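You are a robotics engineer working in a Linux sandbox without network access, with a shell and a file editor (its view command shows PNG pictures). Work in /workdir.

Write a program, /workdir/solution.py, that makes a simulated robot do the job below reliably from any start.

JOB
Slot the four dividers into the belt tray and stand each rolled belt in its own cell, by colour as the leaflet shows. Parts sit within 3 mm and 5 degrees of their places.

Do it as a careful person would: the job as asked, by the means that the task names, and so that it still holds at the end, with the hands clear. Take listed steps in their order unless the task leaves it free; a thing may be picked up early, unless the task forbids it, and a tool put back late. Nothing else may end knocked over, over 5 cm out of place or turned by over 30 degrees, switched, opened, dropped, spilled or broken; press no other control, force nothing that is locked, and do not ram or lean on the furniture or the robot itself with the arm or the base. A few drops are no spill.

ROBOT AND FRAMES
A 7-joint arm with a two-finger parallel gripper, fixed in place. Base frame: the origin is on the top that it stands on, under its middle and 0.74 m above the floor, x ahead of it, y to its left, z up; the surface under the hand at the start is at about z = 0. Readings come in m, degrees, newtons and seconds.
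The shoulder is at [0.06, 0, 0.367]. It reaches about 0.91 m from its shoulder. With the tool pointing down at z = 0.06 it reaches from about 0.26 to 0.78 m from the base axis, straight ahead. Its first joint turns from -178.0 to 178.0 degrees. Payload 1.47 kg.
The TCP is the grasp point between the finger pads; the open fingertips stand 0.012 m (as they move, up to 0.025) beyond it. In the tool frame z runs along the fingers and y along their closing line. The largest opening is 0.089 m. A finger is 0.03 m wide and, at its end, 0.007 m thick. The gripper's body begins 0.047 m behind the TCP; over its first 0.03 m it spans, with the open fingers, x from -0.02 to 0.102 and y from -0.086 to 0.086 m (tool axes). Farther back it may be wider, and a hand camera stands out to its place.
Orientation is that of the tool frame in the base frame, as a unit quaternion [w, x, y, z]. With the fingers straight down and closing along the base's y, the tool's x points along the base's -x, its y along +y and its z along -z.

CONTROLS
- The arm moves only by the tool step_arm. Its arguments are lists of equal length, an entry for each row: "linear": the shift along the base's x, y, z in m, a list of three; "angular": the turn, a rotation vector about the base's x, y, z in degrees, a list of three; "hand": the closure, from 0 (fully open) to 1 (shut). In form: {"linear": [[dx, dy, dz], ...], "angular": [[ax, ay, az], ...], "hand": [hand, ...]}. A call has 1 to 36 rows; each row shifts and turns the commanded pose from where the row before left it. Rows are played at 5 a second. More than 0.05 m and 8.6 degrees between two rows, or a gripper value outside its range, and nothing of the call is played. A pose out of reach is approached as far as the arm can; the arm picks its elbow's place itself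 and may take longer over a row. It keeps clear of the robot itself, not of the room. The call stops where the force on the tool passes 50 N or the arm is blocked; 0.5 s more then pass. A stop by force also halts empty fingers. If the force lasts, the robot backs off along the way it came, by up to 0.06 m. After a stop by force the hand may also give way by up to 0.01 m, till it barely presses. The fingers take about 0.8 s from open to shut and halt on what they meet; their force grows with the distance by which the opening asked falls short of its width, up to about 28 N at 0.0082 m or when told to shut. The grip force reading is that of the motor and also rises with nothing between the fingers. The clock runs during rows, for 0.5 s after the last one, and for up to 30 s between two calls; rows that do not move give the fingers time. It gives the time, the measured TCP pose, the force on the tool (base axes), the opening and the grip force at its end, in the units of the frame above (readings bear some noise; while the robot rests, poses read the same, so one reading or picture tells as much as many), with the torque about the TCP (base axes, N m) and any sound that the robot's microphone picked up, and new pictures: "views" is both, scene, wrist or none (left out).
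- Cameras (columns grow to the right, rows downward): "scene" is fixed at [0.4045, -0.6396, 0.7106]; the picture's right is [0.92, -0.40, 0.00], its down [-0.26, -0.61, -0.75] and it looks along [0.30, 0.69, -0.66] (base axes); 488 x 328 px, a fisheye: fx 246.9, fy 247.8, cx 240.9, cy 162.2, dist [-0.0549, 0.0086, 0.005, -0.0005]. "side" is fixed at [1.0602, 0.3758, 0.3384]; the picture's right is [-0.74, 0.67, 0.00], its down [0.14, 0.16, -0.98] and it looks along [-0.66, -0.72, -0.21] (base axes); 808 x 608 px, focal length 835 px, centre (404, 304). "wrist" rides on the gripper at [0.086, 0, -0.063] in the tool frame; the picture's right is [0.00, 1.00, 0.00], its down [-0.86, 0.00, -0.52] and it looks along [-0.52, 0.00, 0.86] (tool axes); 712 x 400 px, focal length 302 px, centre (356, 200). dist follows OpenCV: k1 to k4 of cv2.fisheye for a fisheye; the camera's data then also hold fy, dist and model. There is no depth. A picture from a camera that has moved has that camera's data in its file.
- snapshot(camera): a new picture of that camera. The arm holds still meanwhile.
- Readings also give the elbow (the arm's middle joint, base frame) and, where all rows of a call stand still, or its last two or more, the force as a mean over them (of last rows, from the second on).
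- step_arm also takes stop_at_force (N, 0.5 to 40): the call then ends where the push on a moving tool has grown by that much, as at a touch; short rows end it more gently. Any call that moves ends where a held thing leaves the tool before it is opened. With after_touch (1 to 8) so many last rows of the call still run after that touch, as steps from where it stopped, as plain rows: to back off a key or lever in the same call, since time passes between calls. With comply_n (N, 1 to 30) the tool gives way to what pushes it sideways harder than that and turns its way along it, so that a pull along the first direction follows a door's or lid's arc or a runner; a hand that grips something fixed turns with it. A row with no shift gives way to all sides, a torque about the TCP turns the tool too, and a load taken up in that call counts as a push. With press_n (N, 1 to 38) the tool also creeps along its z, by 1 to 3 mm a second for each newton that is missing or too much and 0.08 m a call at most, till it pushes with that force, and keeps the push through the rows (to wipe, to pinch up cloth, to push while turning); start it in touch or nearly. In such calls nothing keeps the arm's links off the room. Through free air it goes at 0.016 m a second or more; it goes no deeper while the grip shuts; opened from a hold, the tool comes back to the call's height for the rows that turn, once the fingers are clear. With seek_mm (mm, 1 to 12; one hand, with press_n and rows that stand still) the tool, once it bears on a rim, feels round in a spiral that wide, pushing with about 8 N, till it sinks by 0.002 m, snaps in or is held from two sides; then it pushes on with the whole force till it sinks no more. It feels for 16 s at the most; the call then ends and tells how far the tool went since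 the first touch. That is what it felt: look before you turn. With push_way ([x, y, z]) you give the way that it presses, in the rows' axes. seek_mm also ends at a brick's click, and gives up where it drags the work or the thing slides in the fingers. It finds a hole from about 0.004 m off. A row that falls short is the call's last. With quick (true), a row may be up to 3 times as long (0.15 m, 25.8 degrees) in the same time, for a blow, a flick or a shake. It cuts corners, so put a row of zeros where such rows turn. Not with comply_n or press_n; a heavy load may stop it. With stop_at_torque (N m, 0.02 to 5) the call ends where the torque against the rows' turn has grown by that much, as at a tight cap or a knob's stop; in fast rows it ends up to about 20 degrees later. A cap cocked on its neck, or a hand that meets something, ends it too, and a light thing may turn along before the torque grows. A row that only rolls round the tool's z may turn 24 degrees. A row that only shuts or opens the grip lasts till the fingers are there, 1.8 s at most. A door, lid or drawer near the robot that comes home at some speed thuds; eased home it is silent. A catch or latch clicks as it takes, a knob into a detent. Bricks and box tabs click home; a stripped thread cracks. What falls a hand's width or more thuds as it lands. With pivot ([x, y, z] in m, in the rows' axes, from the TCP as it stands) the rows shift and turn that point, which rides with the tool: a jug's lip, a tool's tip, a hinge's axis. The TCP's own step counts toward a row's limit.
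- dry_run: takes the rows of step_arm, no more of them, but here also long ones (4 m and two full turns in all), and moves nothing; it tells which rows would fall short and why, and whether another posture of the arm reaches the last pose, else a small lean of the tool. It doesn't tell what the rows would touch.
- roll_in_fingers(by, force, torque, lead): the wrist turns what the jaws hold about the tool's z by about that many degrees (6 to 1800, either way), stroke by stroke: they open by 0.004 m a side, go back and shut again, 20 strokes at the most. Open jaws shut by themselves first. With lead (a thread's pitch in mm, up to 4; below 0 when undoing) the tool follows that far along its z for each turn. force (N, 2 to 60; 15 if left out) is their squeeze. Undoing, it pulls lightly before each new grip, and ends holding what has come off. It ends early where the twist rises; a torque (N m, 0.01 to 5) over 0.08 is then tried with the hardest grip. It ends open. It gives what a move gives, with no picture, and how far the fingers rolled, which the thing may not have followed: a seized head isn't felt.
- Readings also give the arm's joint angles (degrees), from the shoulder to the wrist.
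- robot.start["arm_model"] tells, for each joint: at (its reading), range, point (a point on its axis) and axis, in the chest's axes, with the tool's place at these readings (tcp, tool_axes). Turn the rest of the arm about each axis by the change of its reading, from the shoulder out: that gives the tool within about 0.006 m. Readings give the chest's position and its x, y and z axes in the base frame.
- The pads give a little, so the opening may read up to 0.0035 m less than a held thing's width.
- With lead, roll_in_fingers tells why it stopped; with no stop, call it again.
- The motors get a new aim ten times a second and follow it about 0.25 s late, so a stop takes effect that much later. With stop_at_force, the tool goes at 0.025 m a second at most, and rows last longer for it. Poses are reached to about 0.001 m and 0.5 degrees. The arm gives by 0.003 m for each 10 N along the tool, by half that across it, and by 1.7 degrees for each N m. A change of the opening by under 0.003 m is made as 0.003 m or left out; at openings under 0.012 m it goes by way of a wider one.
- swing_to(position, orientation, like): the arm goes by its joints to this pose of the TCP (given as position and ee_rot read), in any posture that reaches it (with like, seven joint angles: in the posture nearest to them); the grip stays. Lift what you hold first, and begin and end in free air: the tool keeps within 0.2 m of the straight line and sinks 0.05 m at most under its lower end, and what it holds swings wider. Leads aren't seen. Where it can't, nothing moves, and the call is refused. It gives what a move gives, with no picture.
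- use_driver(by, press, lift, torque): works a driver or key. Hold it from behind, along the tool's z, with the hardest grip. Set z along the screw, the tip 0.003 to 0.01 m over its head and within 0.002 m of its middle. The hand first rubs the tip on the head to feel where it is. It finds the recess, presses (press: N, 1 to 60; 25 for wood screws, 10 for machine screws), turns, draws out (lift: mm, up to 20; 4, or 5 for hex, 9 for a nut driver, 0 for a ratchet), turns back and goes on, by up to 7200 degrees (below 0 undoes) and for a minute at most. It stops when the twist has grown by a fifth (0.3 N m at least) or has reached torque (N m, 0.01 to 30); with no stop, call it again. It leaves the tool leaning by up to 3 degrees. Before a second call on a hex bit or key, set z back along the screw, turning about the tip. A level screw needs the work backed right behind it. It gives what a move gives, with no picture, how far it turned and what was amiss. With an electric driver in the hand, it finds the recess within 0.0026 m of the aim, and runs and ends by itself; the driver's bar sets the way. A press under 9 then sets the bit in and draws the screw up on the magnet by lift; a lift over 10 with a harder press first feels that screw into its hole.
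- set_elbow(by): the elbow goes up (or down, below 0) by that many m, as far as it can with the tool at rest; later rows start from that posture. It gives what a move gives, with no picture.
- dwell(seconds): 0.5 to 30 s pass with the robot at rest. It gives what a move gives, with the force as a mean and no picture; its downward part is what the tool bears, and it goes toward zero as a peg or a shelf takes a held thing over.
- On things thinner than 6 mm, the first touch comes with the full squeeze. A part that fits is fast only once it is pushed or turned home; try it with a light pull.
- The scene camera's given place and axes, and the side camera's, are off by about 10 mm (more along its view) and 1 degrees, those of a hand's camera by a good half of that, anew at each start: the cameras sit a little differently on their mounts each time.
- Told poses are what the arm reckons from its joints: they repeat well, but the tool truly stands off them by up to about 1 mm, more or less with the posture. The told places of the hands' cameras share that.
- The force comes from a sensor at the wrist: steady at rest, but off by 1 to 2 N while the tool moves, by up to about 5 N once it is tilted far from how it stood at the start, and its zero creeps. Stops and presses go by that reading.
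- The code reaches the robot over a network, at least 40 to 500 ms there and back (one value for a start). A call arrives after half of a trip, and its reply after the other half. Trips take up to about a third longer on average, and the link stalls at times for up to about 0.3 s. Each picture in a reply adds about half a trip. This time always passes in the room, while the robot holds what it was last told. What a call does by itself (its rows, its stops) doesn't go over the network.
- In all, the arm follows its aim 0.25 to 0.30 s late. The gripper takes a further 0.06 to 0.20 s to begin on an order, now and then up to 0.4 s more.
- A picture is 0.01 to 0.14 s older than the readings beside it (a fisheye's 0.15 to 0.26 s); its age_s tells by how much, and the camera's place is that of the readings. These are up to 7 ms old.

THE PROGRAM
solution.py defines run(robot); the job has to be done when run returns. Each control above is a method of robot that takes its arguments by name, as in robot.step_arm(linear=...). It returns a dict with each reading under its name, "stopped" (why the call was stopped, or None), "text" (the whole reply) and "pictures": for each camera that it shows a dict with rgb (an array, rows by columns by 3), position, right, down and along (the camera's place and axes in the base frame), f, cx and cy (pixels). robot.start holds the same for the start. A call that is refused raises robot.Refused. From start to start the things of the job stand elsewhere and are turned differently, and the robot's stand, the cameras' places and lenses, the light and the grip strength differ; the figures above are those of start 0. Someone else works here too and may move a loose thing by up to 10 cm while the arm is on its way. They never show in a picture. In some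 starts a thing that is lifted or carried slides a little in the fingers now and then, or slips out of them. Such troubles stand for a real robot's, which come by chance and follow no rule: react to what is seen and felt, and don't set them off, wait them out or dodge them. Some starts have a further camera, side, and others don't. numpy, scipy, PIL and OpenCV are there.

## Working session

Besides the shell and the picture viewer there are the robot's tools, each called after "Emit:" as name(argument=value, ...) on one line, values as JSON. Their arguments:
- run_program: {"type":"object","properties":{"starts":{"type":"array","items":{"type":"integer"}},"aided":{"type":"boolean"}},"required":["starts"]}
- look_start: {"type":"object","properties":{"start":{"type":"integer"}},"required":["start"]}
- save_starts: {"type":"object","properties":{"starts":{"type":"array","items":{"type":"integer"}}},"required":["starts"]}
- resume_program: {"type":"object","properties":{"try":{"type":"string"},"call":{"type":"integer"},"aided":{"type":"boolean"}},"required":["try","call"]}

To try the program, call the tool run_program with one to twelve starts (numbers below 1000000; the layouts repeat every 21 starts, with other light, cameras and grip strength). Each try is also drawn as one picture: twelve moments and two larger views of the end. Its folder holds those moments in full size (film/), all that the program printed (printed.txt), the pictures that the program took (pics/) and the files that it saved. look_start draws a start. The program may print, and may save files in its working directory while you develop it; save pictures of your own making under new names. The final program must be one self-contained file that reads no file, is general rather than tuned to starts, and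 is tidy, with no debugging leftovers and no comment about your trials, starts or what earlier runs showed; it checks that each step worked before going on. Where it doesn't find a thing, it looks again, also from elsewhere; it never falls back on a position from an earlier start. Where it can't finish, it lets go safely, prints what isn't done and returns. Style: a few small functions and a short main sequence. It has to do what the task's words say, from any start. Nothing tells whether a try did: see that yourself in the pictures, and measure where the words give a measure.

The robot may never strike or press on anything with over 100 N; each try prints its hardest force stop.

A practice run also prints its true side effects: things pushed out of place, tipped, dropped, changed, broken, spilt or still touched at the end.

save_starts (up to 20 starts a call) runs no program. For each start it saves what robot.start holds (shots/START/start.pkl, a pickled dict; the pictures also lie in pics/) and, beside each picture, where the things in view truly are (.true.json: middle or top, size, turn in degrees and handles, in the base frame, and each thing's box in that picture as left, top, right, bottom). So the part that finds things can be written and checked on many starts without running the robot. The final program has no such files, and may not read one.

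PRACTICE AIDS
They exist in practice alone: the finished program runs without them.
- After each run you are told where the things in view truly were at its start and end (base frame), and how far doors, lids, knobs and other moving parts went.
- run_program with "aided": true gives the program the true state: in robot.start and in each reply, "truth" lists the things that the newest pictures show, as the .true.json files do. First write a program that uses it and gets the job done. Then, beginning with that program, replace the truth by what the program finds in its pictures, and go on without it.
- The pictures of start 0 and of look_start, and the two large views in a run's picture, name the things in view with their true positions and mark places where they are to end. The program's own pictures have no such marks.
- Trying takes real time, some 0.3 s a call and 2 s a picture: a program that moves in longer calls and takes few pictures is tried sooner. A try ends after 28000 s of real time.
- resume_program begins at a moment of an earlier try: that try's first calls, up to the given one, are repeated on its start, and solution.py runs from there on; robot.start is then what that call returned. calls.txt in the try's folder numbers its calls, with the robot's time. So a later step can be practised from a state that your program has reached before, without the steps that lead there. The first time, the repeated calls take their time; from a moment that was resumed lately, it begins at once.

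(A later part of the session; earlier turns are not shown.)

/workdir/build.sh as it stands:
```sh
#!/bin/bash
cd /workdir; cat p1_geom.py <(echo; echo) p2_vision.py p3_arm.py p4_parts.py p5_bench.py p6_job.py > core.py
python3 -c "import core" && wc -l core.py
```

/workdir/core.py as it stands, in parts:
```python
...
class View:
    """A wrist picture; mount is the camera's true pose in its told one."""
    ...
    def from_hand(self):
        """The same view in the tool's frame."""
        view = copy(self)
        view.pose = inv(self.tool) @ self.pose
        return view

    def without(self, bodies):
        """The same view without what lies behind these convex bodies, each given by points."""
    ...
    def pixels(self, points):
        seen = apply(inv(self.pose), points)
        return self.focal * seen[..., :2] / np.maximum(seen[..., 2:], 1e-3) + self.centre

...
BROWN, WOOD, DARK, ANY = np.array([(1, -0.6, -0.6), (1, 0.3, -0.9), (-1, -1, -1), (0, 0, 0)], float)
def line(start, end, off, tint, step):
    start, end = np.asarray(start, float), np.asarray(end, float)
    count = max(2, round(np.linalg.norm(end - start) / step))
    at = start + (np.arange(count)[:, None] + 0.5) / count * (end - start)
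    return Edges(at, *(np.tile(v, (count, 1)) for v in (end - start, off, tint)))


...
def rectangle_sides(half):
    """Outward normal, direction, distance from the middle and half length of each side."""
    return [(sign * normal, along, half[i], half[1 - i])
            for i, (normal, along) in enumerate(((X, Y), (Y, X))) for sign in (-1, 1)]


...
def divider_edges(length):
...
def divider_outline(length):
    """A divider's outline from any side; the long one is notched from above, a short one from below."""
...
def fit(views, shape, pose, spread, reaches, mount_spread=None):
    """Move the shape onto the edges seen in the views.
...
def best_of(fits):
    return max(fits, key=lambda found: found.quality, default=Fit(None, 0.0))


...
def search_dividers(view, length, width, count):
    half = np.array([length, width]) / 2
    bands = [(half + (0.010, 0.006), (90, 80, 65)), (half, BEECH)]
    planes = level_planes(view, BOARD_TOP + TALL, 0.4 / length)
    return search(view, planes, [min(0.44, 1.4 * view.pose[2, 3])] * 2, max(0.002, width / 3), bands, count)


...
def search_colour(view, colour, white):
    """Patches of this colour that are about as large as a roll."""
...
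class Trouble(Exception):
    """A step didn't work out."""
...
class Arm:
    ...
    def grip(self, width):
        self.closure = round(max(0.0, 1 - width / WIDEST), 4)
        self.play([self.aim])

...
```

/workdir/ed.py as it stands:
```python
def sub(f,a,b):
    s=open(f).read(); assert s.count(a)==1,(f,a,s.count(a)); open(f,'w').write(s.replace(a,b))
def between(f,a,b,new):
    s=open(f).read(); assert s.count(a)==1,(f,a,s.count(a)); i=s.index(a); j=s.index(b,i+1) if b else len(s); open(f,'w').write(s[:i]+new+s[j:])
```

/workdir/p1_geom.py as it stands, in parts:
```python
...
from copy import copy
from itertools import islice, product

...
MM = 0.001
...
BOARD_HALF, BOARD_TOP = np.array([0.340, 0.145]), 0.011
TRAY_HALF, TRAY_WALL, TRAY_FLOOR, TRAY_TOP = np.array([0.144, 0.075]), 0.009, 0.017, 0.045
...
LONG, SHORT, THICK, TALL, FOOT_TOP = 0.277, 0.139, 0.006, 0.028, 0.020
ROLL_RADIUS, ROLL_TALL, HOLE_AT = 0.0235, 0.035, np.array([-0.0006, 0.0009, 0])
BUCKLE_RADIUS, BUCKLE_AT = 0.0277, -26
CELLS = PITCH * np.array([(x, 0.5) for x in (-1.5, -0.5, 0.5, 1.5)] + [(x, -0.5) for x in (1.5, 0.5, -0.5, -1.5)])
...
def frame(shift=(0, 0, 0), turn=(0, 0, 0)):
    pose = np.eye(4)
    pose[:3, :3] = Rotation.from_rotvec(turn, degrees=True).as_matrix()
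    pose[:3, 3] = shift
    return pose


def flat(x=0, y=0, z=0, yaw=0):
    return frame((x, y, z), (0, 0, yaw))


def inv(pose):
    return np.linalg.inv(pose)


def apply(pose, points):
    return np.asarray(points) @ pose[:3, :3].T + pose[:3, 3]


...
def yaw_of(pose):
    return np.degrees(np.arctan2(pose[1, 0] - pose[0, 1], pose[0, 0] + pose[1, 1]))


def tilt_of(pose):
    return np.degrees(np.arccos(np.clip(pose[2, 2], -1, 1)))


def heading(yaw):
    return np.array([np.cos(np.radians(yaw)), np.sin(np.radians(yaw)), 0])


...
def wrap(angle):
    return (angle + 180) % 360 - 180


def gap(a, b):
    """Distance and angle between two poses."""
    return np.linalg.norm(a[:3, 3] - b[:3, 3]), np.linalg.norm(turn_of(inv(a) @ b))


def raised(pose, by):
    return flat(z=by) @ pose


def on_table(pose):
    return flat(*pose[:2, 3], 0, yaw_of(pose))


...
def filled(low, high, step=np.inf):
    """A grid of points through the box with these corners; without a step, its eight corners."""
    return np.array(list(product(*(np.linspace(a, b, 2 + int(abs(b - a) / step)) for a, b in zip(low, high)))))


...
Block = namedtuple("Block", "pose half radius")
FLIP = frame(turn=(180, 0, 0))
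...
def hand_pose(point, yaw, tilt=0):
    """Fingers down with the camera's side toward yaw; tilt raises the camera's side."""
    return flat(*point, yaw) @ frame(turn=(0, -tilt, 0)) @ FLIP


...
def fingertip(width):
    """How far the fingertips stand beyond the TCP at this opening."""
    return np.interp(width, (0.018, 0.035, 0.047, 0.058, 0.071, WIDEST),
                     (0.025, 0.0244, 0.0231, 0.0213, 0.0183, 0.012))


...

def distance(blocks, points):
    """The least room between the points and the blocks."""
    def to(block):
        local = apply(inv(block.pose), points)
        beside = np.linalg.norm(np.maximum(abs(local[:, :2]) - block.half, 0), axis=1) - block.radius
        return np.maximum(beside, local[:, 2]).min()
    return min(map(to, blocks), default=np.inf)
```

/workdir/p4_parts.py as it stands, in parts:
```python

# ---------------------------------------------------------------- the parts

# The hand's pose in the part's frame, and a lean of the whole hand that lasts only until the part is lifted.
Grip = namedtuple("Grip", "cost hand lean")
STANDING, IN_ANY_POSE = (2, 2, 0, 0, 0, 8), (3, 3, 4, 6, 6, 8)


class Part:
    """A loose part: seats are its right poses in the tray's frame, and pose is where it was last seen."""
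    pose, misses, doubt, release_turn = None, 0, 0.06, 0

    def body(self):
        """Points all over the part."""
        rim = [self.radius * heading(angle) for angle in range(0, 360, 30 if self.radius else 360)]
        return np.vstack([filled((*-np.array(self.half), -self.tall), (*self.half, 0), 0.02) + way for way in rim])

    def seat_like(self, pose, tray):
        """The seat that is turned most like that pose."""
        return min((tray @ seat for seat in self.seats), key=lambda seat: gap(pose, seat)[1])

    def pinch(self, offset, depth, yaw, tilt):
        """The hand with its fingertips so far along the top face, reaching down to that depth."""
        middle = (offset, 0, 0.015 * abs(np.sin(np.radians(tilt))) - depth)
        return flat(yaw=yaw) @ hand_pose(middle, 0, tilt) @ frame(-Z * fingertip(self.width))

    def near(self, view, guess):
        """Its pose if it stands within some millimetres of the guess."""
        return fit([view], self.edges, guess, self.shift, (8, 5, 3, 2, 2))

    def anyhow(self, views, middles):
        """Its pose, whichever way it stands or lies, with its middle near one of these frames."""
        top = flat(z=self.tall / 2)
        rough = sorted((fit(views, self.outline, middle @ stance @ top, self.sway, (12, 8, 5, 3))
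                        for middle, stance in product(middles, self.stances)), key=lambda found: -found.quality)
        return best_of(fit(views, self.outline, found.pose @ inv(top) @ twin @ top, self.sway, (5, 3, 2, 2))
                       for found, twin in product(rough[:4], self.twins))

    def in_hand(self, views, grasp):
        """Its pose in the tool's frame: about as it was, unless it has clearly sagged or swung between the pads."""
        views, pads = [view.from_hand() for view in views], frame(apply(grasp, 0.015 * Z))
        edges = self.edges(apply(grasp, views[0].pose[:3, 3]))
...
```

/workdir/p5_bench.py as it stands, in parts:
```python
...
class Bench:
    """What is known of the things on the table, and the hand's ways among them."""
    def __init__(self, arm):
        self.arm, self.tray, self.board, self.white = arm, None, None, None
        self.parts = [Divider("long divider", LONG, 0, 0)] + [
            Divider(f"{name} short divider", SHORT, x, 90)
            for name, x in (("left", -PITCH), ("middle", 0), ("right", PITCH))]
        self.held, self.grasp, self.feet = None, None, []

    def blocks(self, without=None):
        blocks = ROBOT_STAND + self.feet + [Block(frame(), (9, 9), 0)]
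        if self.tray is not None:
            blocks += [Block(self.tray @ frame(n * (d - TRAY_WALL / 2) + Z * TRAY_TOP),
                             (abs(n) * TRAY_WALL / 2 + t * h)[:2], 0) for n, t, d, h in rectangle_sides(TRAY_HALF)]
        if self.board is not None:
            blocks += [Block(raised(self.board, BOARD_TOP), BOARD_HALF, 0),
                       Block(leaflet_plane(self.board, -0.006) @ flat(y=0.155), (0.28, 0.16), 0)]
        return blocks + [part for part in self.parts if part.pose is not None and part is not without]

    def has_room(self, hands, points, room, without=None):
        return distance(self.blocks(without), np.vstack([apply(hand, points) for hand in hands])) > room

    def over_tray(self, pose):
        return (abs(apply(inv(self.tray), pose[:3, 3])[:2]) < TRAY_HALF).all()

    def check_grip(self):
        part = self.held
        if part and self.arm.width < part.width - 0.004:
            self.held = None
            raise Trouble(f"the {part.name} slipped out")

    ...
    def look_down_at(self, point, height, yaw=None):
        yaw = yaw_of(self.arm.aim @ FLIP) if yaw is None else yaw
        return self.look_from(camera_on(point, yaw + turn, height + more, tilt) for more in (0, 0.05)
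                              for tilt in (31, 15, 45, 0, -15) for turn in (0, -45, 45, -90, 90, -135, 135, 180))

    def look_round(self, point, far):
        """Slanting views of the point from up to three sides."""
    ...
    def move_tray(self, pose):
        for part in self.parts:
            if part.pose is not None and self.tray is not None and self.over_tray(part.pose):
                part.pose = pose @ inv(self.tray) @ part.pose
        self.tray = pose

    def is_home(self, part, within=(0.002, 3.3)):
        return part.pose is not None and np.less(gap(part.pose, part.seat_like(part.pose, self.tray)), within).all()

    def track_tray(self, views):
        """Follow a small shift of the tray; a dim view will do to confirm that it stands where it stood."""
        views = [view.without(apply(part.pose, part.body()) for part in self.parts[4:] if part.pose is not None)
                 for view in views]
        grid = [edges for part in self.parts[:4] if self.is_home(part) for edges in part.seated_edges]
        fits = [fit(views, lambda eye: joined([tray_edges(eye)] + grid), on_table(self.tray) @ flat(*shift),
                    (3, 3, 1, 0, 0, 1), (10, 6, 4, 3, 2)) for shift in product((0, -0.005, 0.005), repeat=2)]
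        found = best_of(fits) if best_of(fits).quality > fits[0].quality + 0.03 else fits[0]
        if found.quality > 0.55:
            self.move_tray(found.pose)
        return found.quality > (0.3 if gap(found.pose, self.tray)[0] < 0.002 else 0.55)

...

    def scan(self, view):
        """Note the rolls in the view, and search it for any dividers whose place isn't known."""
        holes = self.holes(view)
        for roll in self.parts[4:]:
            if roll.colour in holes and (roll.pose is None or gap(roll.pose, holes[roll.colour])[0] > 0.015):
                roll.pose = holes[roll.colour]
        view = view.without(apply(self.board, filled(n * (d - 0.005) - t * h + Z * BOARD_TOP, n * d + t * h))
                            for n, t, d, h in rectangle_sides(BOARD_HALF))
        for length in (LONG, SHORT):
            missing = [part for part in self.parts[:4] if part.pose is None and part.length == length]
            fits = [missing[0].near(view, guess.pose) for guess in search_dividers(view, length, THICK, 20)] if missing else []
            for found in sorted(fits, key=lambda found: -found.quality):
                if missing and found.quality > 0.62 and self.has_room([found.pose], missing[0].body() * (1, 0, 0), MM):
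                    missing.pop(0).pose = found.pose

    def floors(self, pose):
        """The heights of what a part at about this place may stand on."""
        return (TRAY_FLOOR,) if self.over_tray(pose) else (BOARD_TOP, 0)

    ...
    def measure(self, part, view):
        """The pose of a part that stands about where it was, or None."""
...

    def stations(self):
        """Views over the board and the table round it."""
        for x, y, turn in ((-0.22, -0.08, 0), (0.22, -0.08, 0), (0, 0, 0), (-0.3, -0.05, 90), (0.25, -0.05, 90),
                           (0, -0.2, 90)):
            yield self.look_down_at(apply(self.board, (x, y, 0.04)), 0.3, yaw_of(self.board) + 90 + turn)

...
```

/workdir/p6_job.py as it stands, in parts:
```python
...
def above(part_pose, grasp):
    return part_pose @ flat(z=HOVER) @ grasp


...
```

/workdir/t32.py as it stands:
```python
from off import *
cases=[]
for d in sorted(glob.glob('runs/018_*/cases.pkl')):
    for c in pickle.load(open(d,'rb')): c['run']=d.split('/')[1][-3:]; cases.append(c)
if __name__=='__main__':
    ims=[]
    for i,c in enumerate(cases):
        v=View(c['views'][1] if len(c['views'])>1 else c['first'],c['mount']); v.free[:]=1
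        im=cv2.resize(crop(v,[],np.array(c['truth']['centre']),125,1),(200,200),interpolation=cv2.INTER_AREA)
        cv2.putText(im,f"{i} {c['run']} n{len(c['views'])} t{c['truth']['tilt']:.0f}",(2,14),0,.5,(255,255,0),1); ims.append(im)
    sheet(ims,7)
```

```bash
cd /workdir; cp p4_parts.py p4_old.py; cp p5_bench.py p5_old.py; cp p6_job.py p6_old.py; python3 - <<'E'
from ed import *
between('p1_geom.py','def distance(blocks',None,'''def distances(blocks, points):
    """The room between each point and the nearest block."""
    def to(block):
        local = apply(inv(block.pose), points)
        beside = np.linalg.norm(np.maximum(abs(local[:, :2]) - block.half, 0), axis=1) - block.radius
        return np.maximum(beside, local[:, 2])
    return np.min([to(block) for block in blocks], 0)
''')
open('p4_parts.py','w').write('''

# ---------------------------------------------------------------- the parts

# The hand's pose in the part's frame, a lean of the whole hand that lasts only until the part is lifted,
# the part's width between the pads, and the opening with which the hand comes and goes.
Grip = namedtuple("Grip", "cost hand lean width opening")
STANDING, LEANING = (2, 2, 0, 0, 0, 8), (3, 3, 4, 6, 6, 8)


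def pinch(offset, depth, yaw, tilt, width):
    """The hand with its fingertips so far along a top face, reaching down to that depth."""
    middle = (offset, 0, 0.015 * abs(np.sin(np.radians(tilt))) - depth)
    return flat(yaw=yaw) @ hand_pose(middle, 0, tilt) @ frame(-Z * fingertip(width))


def leaning(angle, depth):
    return frame(-depth * Z, angle * X) @ frame(depth * Z)


class Part:
    """A loose part: seats are its right poses in the tray's frame, and pose is where it was last seen.

    It is astray while it isn't known to stand upright on the mat, the table or the tray's floor.
    """
    pose, astray, misses, doubt, release_turn = None, False, 0, 0.06, 0

    def body(self):
        """Points all over the part."""
        rim = [self.radius * heading(angle) for angle in range(0, 360, 30 if self.radius else 360)]
        return np.unique(np.vstack([filled((*-np.array(self.half), -self.tall), (*self.half, 0), 0.02) + way
                                    for way in rim]), axis=0)

    def blocks(self):
        if self.astray:
            return [Block(frame(point), (0, 0), 0.008) for point in apply(self.pose, self.body())]
        return [Block(self.pose, self.half, self.radius)]

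    def middle(self, pose):
        return pose @ flat(z=-self.tall / 2)

    def seat_like(self, pose, tray):
        """The seat that is turned most like that pose."""
        return min((tray @ seat for seat in self.seats), key=lambda seat: gap(pose, seat)[1])

    def near(self, view, guess):
        """Its pose if it stands within some millimetres of the guess."""
        return fit([view], self.edges, guess, self.shift, (8, 5, 3, 2, 2))

    def anyhow(self, views, middles, blocks):
        """Its pose outside the blocks, whichever way it stands or lies, with its middle near one of these frames."""
        top = flat(z=self.tall / 2)
        core = apply(top, apply(inv(top), self.body()) * 0.6)

        def ranked(starts, reaches):
            fits = [fit(views, self.outline, start @ top, self.sway, reaches) for start in starts]
            return sorted((found for found in fits if np.mean(distances(blocks, apply(found.pose, core)) <= 0) < 0.3),
                          key=lambda found: -found.quality)

        rough = ranked((middle @ stance for middle, stance in product(middles, self.stances)), (12, 8, 5, 3))
        return best_of(ranked((self.middle(found.pose) @ twin for found, twin in product(rough[:3], self.twins)),
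                              (5, 3, 2, 2)))

    def in_hand(self, views, grasp):
        """Its pose in the tool's frame: about as it was, unless it has clearly sagged or swung between the pads."""
        views, pads = [view.from_hand() for view in views], frame(apply(grasp, 0.015 * Z))
        edges = self.edges(apply(grasp, views[0].pose[:3, 3]))
        steady = fit(views, lambda eye: edges, inv(grasp), self.give, (6, 4, 3, 3))
        slid = best_of(fit(views, lambda eye: edges, inv(grasp) @ pads @ frame(-sag * Z, swing * grasp[:3, 1]) @ inv(pads),
                           self.slide, (8, 5, 3, 3)) for sag, swing in product((0, 0.004, 0.008), range(-8, 9, 4)))
        return slid if slid.quality > steady.quality + self.doubt else steady


class Divider(Part):
    tall, radius, drop, backs = TALL, 0, 0, (0.045, 0.02)
    shift, give, slide = (4, 3, 0, 0, 0, 2), (1, 0.5, 0.3, 0.1, 0.2, 0.3), (0.7, 0.5, 3, 0.3, 3, 0.3)
    in_cell, sway = (0.5, 0.5, 2, 0.2, 1, 0.3), (6, 6, 6, 15, 5, 5)
    stances = [frame(aside * Y, pitch * Y) @ frame(turn=roll * X)
               for aside, pitch, roll in product((0, -0.007, 0.007), (0, -14, 14), range(0, 180, 45))]
    twins = [frame(along * X, turn * X) for along, turn in product((0, -0.005, 0.005, -0.01, 0.01), (0, 180))]
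    half_turns = [frame(turn=145 * X)]

    def __init__(self, name, length, x, yaw):
        self.name, self.length, self.half = name, length, (length / 2, THICK / 2)
        self.edges, self.outline = divider_edges(length), divider_outline(length)
        self.doubt = 0.06 if length == LONG else 0.16
        self.seats = [flat(x, 0, TRAY_TOP, yaw + turn) for turn in (0, 180)]
        self.seated_edges = [line(*apply(seat, [(end, THICK / 2, 0) for end in (-length / 2, length / 2)]),
                                  seat[:3, 1], WOOD, 0.004) for seat in self.seats]
        # Flat on the tray's front wall with the top edge standing out, where a finger gets under it.
        self.ledges = [flat(x * (LONG - length), -TRAY_HALF[1] - 0.011, TRAY_TOP + THICK / 2) @ frame(turn=90 * X) @ flat(yaw=turn)
                       for x in (0, -0.25, 0.25) for turn in (0, 180)]

    def sightings(self, view, white):
        return [found for width in (0.008, 0.022) for found in search_dividers(view, self.length, width, 3)]

    def grips(self):
        """A short divider is held off its middle, where the long one crosses it."""
        offsets = {0.0: 0, 0.035: 1, -0.035: 1} if self.length == LONG else {0.024: 0, -0.024: 1, -0.034: 2}
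        return [Grip(offsets[offset] + abs(tilt - 15) / 10 + abs(lean), pinch(offset, 0.017, yaw, tilt, THICK),
                     leaning(lean, 0.008), THICK, 0.022)
                for offset, yaw, tilt, lean in product(offsets, (0, 180), (0, 15, 25, 35), range(-12, 13, 2))]

    def rescue_grips(self):
        """By the faces' very top, by the faces from below, or across the edges."""
        offsets, below = np.array([0, 0.17, -0.17, 0.33, -0.33, 0.48, -0.48]) * self.length, frame(-TALL * Z, 180 * X)
        grips = [Grip(13 + abs(offset) / 0.02 + abs(abs(lean) - 18) / 20, side @ pinch(offset, 0.009, yaw, 0, THICK),
                      side @ leaning(lean, 0.02) @ inv(side), THICK, 0.022)
                 for side, offset, yaw, lean in product((frame(), below), offsets[:5], (0, 180), (0, 18, -18, 24, -24))]
        faces = [frame(-TALL / 2 * Z, side * X) @ frame(THICK / 2 * Z) for side in (-90, 90)]
        return grips + [Grip(15 + abs(offset) / 0.02 - depth / 0.002 + tilt / 10, face @ pinch(offset, depth, yaw, tilt, TALL),
                             frame(), TALL, TALL + 0.008)
                        for face, offset, yaw in product(faces, offsets, (0, 180))
                        for depth, tilt in ((0.0035, 0), (0.0047, 0), (0.006, 0), (0.009, 0), (0.012, 20))]


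class Roll(Part):
    tall, half, radius, drop, backs = ROLL_TALL, (0, 0), 0.027, 0.009, (0,)
    shift, give, slide = (2, 2, 0.5, 0.5, 0.5, 0.3), (1.5, 1.5, 0.5, 0.5, 0.5, 1), (3, 3, 3, 4, 4, 3)
    in_cell, sway, release_turn = (2, 2, 2, 1, 1, 3), (6, 6, 6, 12, 12, 6), 2
    edges, outline, ledges = staticmethod(roll_edges), staticmethod(roll_outline), []
    stances = [frame()] + [frame(turn=lean * heading(yaw)) for lean, yaws in ((45, range(0, 360, 60)), (90, range(0, 180, 30)))
                           for yaw in yaws]
    twins = [flat(yaw=yaw) @ end for yaw in range(0, 360, 15) for end in (frame(), FLIP)]
    half_turns = [frame(turn=90 * X) @ flat(yaw=spin) for spin in range(0, 360, 45)]

    def __init__(self, colour, cell):
        self.name, self.colour = f"{colour} belt", colour
        self.seats = [flat(*cell, TRAY_FLOOR + ROLL_TALL, -87 - BUCKLE_AT)]

    def sightings(self, view, white):
        return search_colour(view, self.colour, white)

    def grips(self):
        """Best is a level grip beside the buckle, not too deep: the fingers can't open inside a cell."""
        pinches = [(0.014, tilt) for tilt in range(-20, 30, 10)] + [(0.0052, 0)] + [(0.024, t) for t in range(-20, 50, 10)]
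        return [Grip(abs(np.sin(np.radians(yaw))) + abs(wrap(yaw)) / 600 + abs(tilt) / 20 + (tilt < 0) / 10
                     + 100 * abs(depth - 0.014) + 2 * (depth < 0.006),
                     pinch(0, depth, BUCKLE_AT + yaw, tilt, 2 * ROLL_RADIUS), frame(), 2 * ROLL_RADIUS, 0.061)
                for yaw, (depth, tilt) in product(range(0, 360, 15), pinches)]

    def rescue_grips(self):
        """Round the roll's middle, from its side or from below."""
        return [Grip(8 - past / 0.003 + abs(np.sin(np.radians(yaw))) + abs(abs(tilt) - 65) / 60,
                     hand_pose(-ROLL_TALL / 2 * Z, BUCKLE_AT + yaw, tilt) @ frame((past - fingertip(2 * ROLL_RADIUS)) * Z),
                     frame(), 2 * ROLL_RADIUS, 0.063)
                for yaw, tilt, past in product(range(0, 360, 15), (50, 60, 68, 90, -90, -160, 160, 140), (0.007, 0.001, -0.006))]
''')
s=open('p5_bench.py').read()
def rep(a,b):
    global s; assert s.count(a)==1,a; s=s.replace(a,b)
rep("self.held, self.grasp, self.feet = None, None, []","self.held, self.grip, self.grasp, self.feet = None, None, None, []")
rep("""for n, t, d, h in rectangle_sides(TRAY_HALF)]
""","""for n, t, d, h in rectangle_sides(TRAY_HALF)]
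            blocks += [Block(raised(self.tray, TRAY_FLOOR), TRAY_HALF, 0)]
""")
rep("""        return blocks + [part for part in self.parts if part.pose is not None and part is not without]
""","""        return blocks + [block for part in self.known(without) for block in part.blocks()]

    def known(self, without=None):
        return [part for part in self.parts if part.pose is not None and part not in (without, self.held)]
""")
rep("return distance(self.blocks(without), np.vstack([apply(hand, points) for hand in hands])) > room","return distances(self.blocks(without), np.vstack([apply(hand, points) for hand in hands])).min() > room")
rep("""        if part and self.arm.width < part.width - 0.004:
            self.held = None
""","""        if part and self.arm.width < self.grip.width - 0.004:
            self.held, part.astray = None, True
            part.pose = raised(on_table(self.arm.tool @ inv(self.grasp)), TRAY_TOP)
""")
rep("""        for part in self.parts:
            if part.pose is not None and self.tray is not None and self.over_tray(part.pose):
""","""        for part in self.known():
            if self.over_tray(part.pose):
""")
rep("return part.pose is not None and np.less(","return part in self.known() and not part.astray and np.less(")
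rep("for part in self.parts[4:] if part.pose is not None)\n","for part in self.known() if isinstance(part, Roll))\n")
s=s[:s.index("    def scan(self")]+'''    def bare(self, view, without=None):
        """The view without the board's light trim and the known parts."""
        trim = [apply(self.board, filled(n * (d - 0.005) - t * h + Z * BOARD_TOP, n * d + t * h))
                for n, t, d, h in rectangle_sides(BOARD_HALF)]
        return view.without(trim + [apply(part.pose, part.body()) for part in self.known(without)])

    def note_rolls(self, view):
        holes = self.holes(view)
        for roll in self.parts[4:]:
            if roll.colour in holes and not roll.astray and (roll.pose is None or gap(roll.pose, holes[roll.colour])[0] > 0.015):
                roll.pose = holes[roll.colour]

    def note_dividers(self, view):
        """Find the dividers in their feet on the board; of the short ones, those nearest to the tray come first."""
        for length in (LONG, SHORT):
            parts = [part for part in self.parts[:4] if part.length == length]
            missing = [part for part in parts if part.pose is None]
            bare = self.bare(view)
            fits = [parts[0].near(bare, guess.pose) for guess in search_dividers(bare, length, THICK, 20)] if missing else []
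            for found in sorted(fits, key=lambda found: -found.quality):
                on_board = (abs(apply(inv(self.board), found.pose[:3, 3])[:2]) < BOARD_HALF).all()
                if missing and on_board and found.quality > 0.62 and self.has_room([found.pose], parts[0].body() * (1, 0, 0), MM):
                    missing.pop(0).pose = found.pose
                    self.feet += [Block(on_table(found.pose) @ flat(side * 0.368 * length, 0, FOOT_TOP), (0.01, 0.011), 0)
                                  for side in (-1, 1)]
            poses = sorted((part.pose for part in parts if part.pose is not None), key=lambda pose: gap(pose, self.tray)[0])
            for part, pose in zip(parts, poses):
                part.pose = pose

'''+s[s.index("    def floors(self"):s.index("    def stations(self")].replace("IN_ANY_POSE","LEANING")+'''    def stations(self, first=None):
        """Views from above: of the first pose from two sides, then over the board and the table round it."""
        spots = [] if first is None else [(*apply(inv(self.board), first[:3, 3])[:2], turn) for turn in (0, 120)]
        for x, y, turn in spots + [(-0.22, -0.08, 0), (0.22, -0.08, 0), (0, 0, 0), (-0.3, -0.05, 90), (0.25, -0.05, 90),
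                                   (0, -0.25, 0), (-0.3, -0.25, 90), (0.3, -0.25, -90), (-0.45, 0, -90), (0.45, 0, 90)]:
            with suppress(Trouble):
                yield self.look_down_at(apply(self.board, (x, y, 0.04)), 0.3, yaw_of(self.board) + 90 + turn)

    def take_stock(self, overview):
        for view in chain([overview], islice(self.stations(), 3)):
            self.note_rolls(view)
            self.note_dividers(view)
            if len(self.known()) == len(self.parts):
                return

    def confirm(self, part):
        """Look closely at where the part was last seen; True if it stands there or thereabouts."""
        for _ in range(3):
            last = part.pose
            if last is None or part.astray:
                break
            with suppress(Trouble):
                view = self.look_down_at(last[:3, 3], 0.19)
                self.note_rolls(view)
                found = self.measure(part, view)
                part.pose = part.pose if found is None else found
                if found is not None and gap(last, found)[0] < 0.03:
                    return True
            if part.pose is last:
                break
        return False

    def sight(self, part, view):
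        """Level frames on the sight line to what, in this view, is most likely the part."""
        eye, blocks = view.pose[:3, 3], self.blocks(part)
        view = self.bare(view, part)

        def likelihood(found):
            return found.quality - (0 if part.pose is None else gap(found.pose, part.pose)[0])

        seen = [found for found in part.sightings(view, self.white)
                if apply(inv(self.board), found.pose[:3, 3])[1] < BOARD_HALF[1] + 0.02]
        fits = [part.anyhow([view], [found.pose], blocks) for found in sorted(seen, key=likelihood)[-3:]]
        fits = [found for found in fits if found.quality > 0.45]
        if not fits:
            return []
        middle = part.middle(max(fits, key=likelihood).pose)
        sight = middle[:3, 3] - eye
        return [flat(*eye + sight * (z - eye[2]) / sight[2], yaw_along(middle)) for z in (0.015, 0.03, 0.045, 0.06)]

    def pin_down(self, part, views, middles):
        """Take the part's pose from views from all round, whichever way it stands or lies; False if it isn't there."""
        views, blocks = [self.bare(view, part) for view in views], self.blocks(part)
        found = part.anyhow(views, middles, blocks)
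        if found.quality > 0.3:
            middle = part.middle(found.pose)
            found = best_of([found, part.anyhow(views, [flat(*middle[:3, 3] + rise * Z, yaw_along(middle))
                                                        for rise in (0, -0.012, -0.024)], blocks)])
        if found.quality < 0.5:
            return False
        part.pose = found.pose
        part.astray = not any(np.less(gap(found.pose, raised(on_table(found.pose), floor + part.tall)), (0.003, 3)).all()
                              for floor in self.floors(found.pose))
        return True

    def locate(self, part):
        """Find the part where it stood, else wherever it has been put or has fallen."""
        if self.confirm(part):
            return
        for view in self.stations(part.pose):
            last = part.pose
            self.note_rolls(view)
            if part.pose is not last and self.confirm(part):
                return
            middles = self.sight(part, view)
            if middles and self.pin_down(part, [view] + self.look_round(middles[1][:3, 3], 0.2 + part.half[0] / 3), middles):
                return
        raise Trouble(f"the {part.name} isn't to be seen")
'''
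open('p5_bench.py','w').write(s)
sub('p1_geom.py','def tilt_of','''def yaw_along(pose):
    """Where the pose's x axis points, seen from above."""
    return np.degrees(np.arctan2(pose[1, 0], pose[0, 0]))


def tilt_of''')
sub('p1_geom.py','import islice, product','import chain, islice, product')
E
cat > t33.py <<'E'
from t32 import *
from multiprocessing import Pool
def bench_for(c):
    b=Bench(None); b.tray,b.board,b.white=c['tray'],c['board'],c['white']
    b.parts+=[Roll(n,cell) for n,cell in zip(['purple','brown','red','yellow','white','green','blue'],CELLS)]
    K=dict(c['known'])
    for p in b.parts: p.pose=K.get(p.name)
    b.feet=[Block(b.tray@flat(x,y,FOOT_TOP,a)@flat(s*0.368*L),(0.01,0.011),0) for x,y,a,L in ((0,.14,0,LONG),(-.19,.09,90,SHORT),(-.24,.09,90,SHORT),(-.29,.09,90,SHORT)) for s in (-1,1)]
    p=[p for p in b.parts if p.name==c['name']][0]; p.pose=flat(*c['spot'][:2],TRAY_TOP); p.astray=True
    return b,p
def one(i):
    c=cases[i]; b,p=bench_for(c); t=np.array(c['truth']['centre']); t0=time.process_time()
    views=[View(r,c['mount']) for r in [c['first']]+c['views']]
    m=b.sight(p,views[0]); t1=time.process_time()
    if not m: return f'{i} {c["name"]} nothing',None
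    px=np.linalg.norm(views[0].pixels(m[1][:3,3])-views[0].pixels(t))
    import core; Q=[]; bo=core.best_of
    def spy(f): r=bo(f); Q.append(r.quality); return r
    core.best_of=spy; ok=b.pin_down(p,views,m); core.best_of=bo
    return '%2d %-8s px %3.0f | %s q %.2f>%.2f err %s tilt %3.0f true %3.0f astray %d cpu %.0f+%.0f'%(i,c['name'][:8],px,ok,Q[0],Q[-1],((p.middle(p.pose)[:3,3]-t)*1000).round(1),tilt_of(p.pose),c['truth']['tilt'],p.astray,t1-t0,time.process_time()-t1),p.pose if ok else None
if __name__=='__main__':
    cv2.setNumThreads(1); ids=[int(a) for a in sys.argv[1:]] or range(len(cases))
    R=Pool(2).map(one,ids,1); pickle.dump(dict(zip(ids,[r[1] for r in R])),open('found.pkl','wb'))
    for r in R: print(r[0])
E
./build.sh; time OMP_NUM_THREADS=1 python3 t33.py | sed 's/  */ /g'
```

```text
1389 core.py
 0 long div px 1 | True q 0.61>0.61 err [ 0.2 -0.2 1.9] tilt 77 true 90 astray 1 cpu 8+15
 1 left sho px 5 | True q 0.60>0.61 err [-1.1 -0. 2.3] tilt 1 true 0 astray 0 cpu 5+8
 2 middle s px 54 | True q 0.64>0.64 err [ -1. -51.8 3. ] tilt 0 true 17 astray 1 cpu 5+9
 3 right sh px 67 | True q 0.60>0.60 err [43. 27.6 13. ] tilt 1 true 90 astray 0 cpu 5+9
 4 left sho px 5 | True q 0.77>0.77 err [-0.3 0.2 0.6] tilt 0 true 0 astray 1 cpu 5+9
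 5 middle s px 1 | True q 0.75>0.75 err [ 0.2 -0.1 0.1] tilt 88 true 90 astray 1 cpu 5+9
 6 right sh px 300 | True q 0.81>0.81 err [ -28.6 -299.1 30.4] tilt 9 true 90 astray 1 cpu 5+8
 7 long div px 13 | True q 0.81>0.81 err [-0. 0.4 0.2] tilt 16 true 17 astray 1 cpu 9+14
 8 left sho px 5 | True q 0.72>0.72 err [-0.3 -0.6 0.8] tilt 1 true 0 astray 1 cpu 5+8
9 middle short divider nothing
10 right sh px 173 | True q 0.84>0.84 err [151.5 -36.4 -31.3] tilt 66 true 90 astray 1 cpu 5+8
11 long div px 1 | True q 0.84>0.84 err [-0.2 0.6 0.2] tilt 16 true 17 astray 1 cpu 8+16
12 left sho px 1 | True q 0.78>0.78 err [-0. 0.3 0.8] tilt 90 true 90 astray 1 cpu 5+10
13 middle s px 48 | True q 0.76>0.76 err [-30. -40.5 25.7] tilt 87 true 37 astray 1 cpu 5+9
14 right sh px 4 | True q 0.72>0.72 err [0.5 0.1 0.9] tilt 33 true 33 astray 1 cpu 5+9
15 left sho px 6 | True q 0.60>0.61 err [0.5 0.5 1. ] tilt 0 true 0 astray 0 cpu 5+9
16 middle s px 1 | True q 0.74>0.74 err [1.2 0.2 0.4] tilt 88 true 90 astray 1 cpu 5+9
17 purple b px 4 | True q 0.73>0.73 err [ 2.4 1. -0.7] tilt 0 true 0 astray 0 cpu 1+11
18 brown be px 6 | True q 0.74>0.74 err [ 1. -1.9 -0.5] tilt 1 true 0 astray 0 cpu 4+11
19 red belt px 7 | True q 0.78>0.78 err [ 2.1 -0.3 -0.7] tilt 0 true 0 astray 0 cpu 1+11
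20 yellow b px 3 | True q 0.76>0.76 err [ 2.2 0.1 -0.5] tilt 1 true 0 astray 0 cpu 1+11
21 white be px 405 | False q 0.42>0.46 err [-47. 73.9 -1.5] tilt 0 true 0 astray 1 cpu 4+11
22 blue bel px 3 | True q 0.77>0.77 err [-0.7 2.2 1. ] tilt 90 true 90 astray 1 cpu 1+11
23 purple b px 1 | True q 0.70>0.70 err [ 1.1 -1. 1.6] tilt 90 true 90 astray 1 cpu 1+11
24 brown belt nothing
25 red belt nothing
26 yellow b px 1 | True q 0.53>0.53 err [ 1.5 -2.2 -0.2] tilt 1 true 180 astray 0 cpu 1+12
27 white belt nothing
28 green belt nothing
29 blue bel px 3 | True q 0.54>0.54 err [ 0.9 -3.5 -1.4] tilt 2 true 180 astray 0 cpu 1+12
real	3m15.853s
user	6m14.929s
sys	0m2.777s
```

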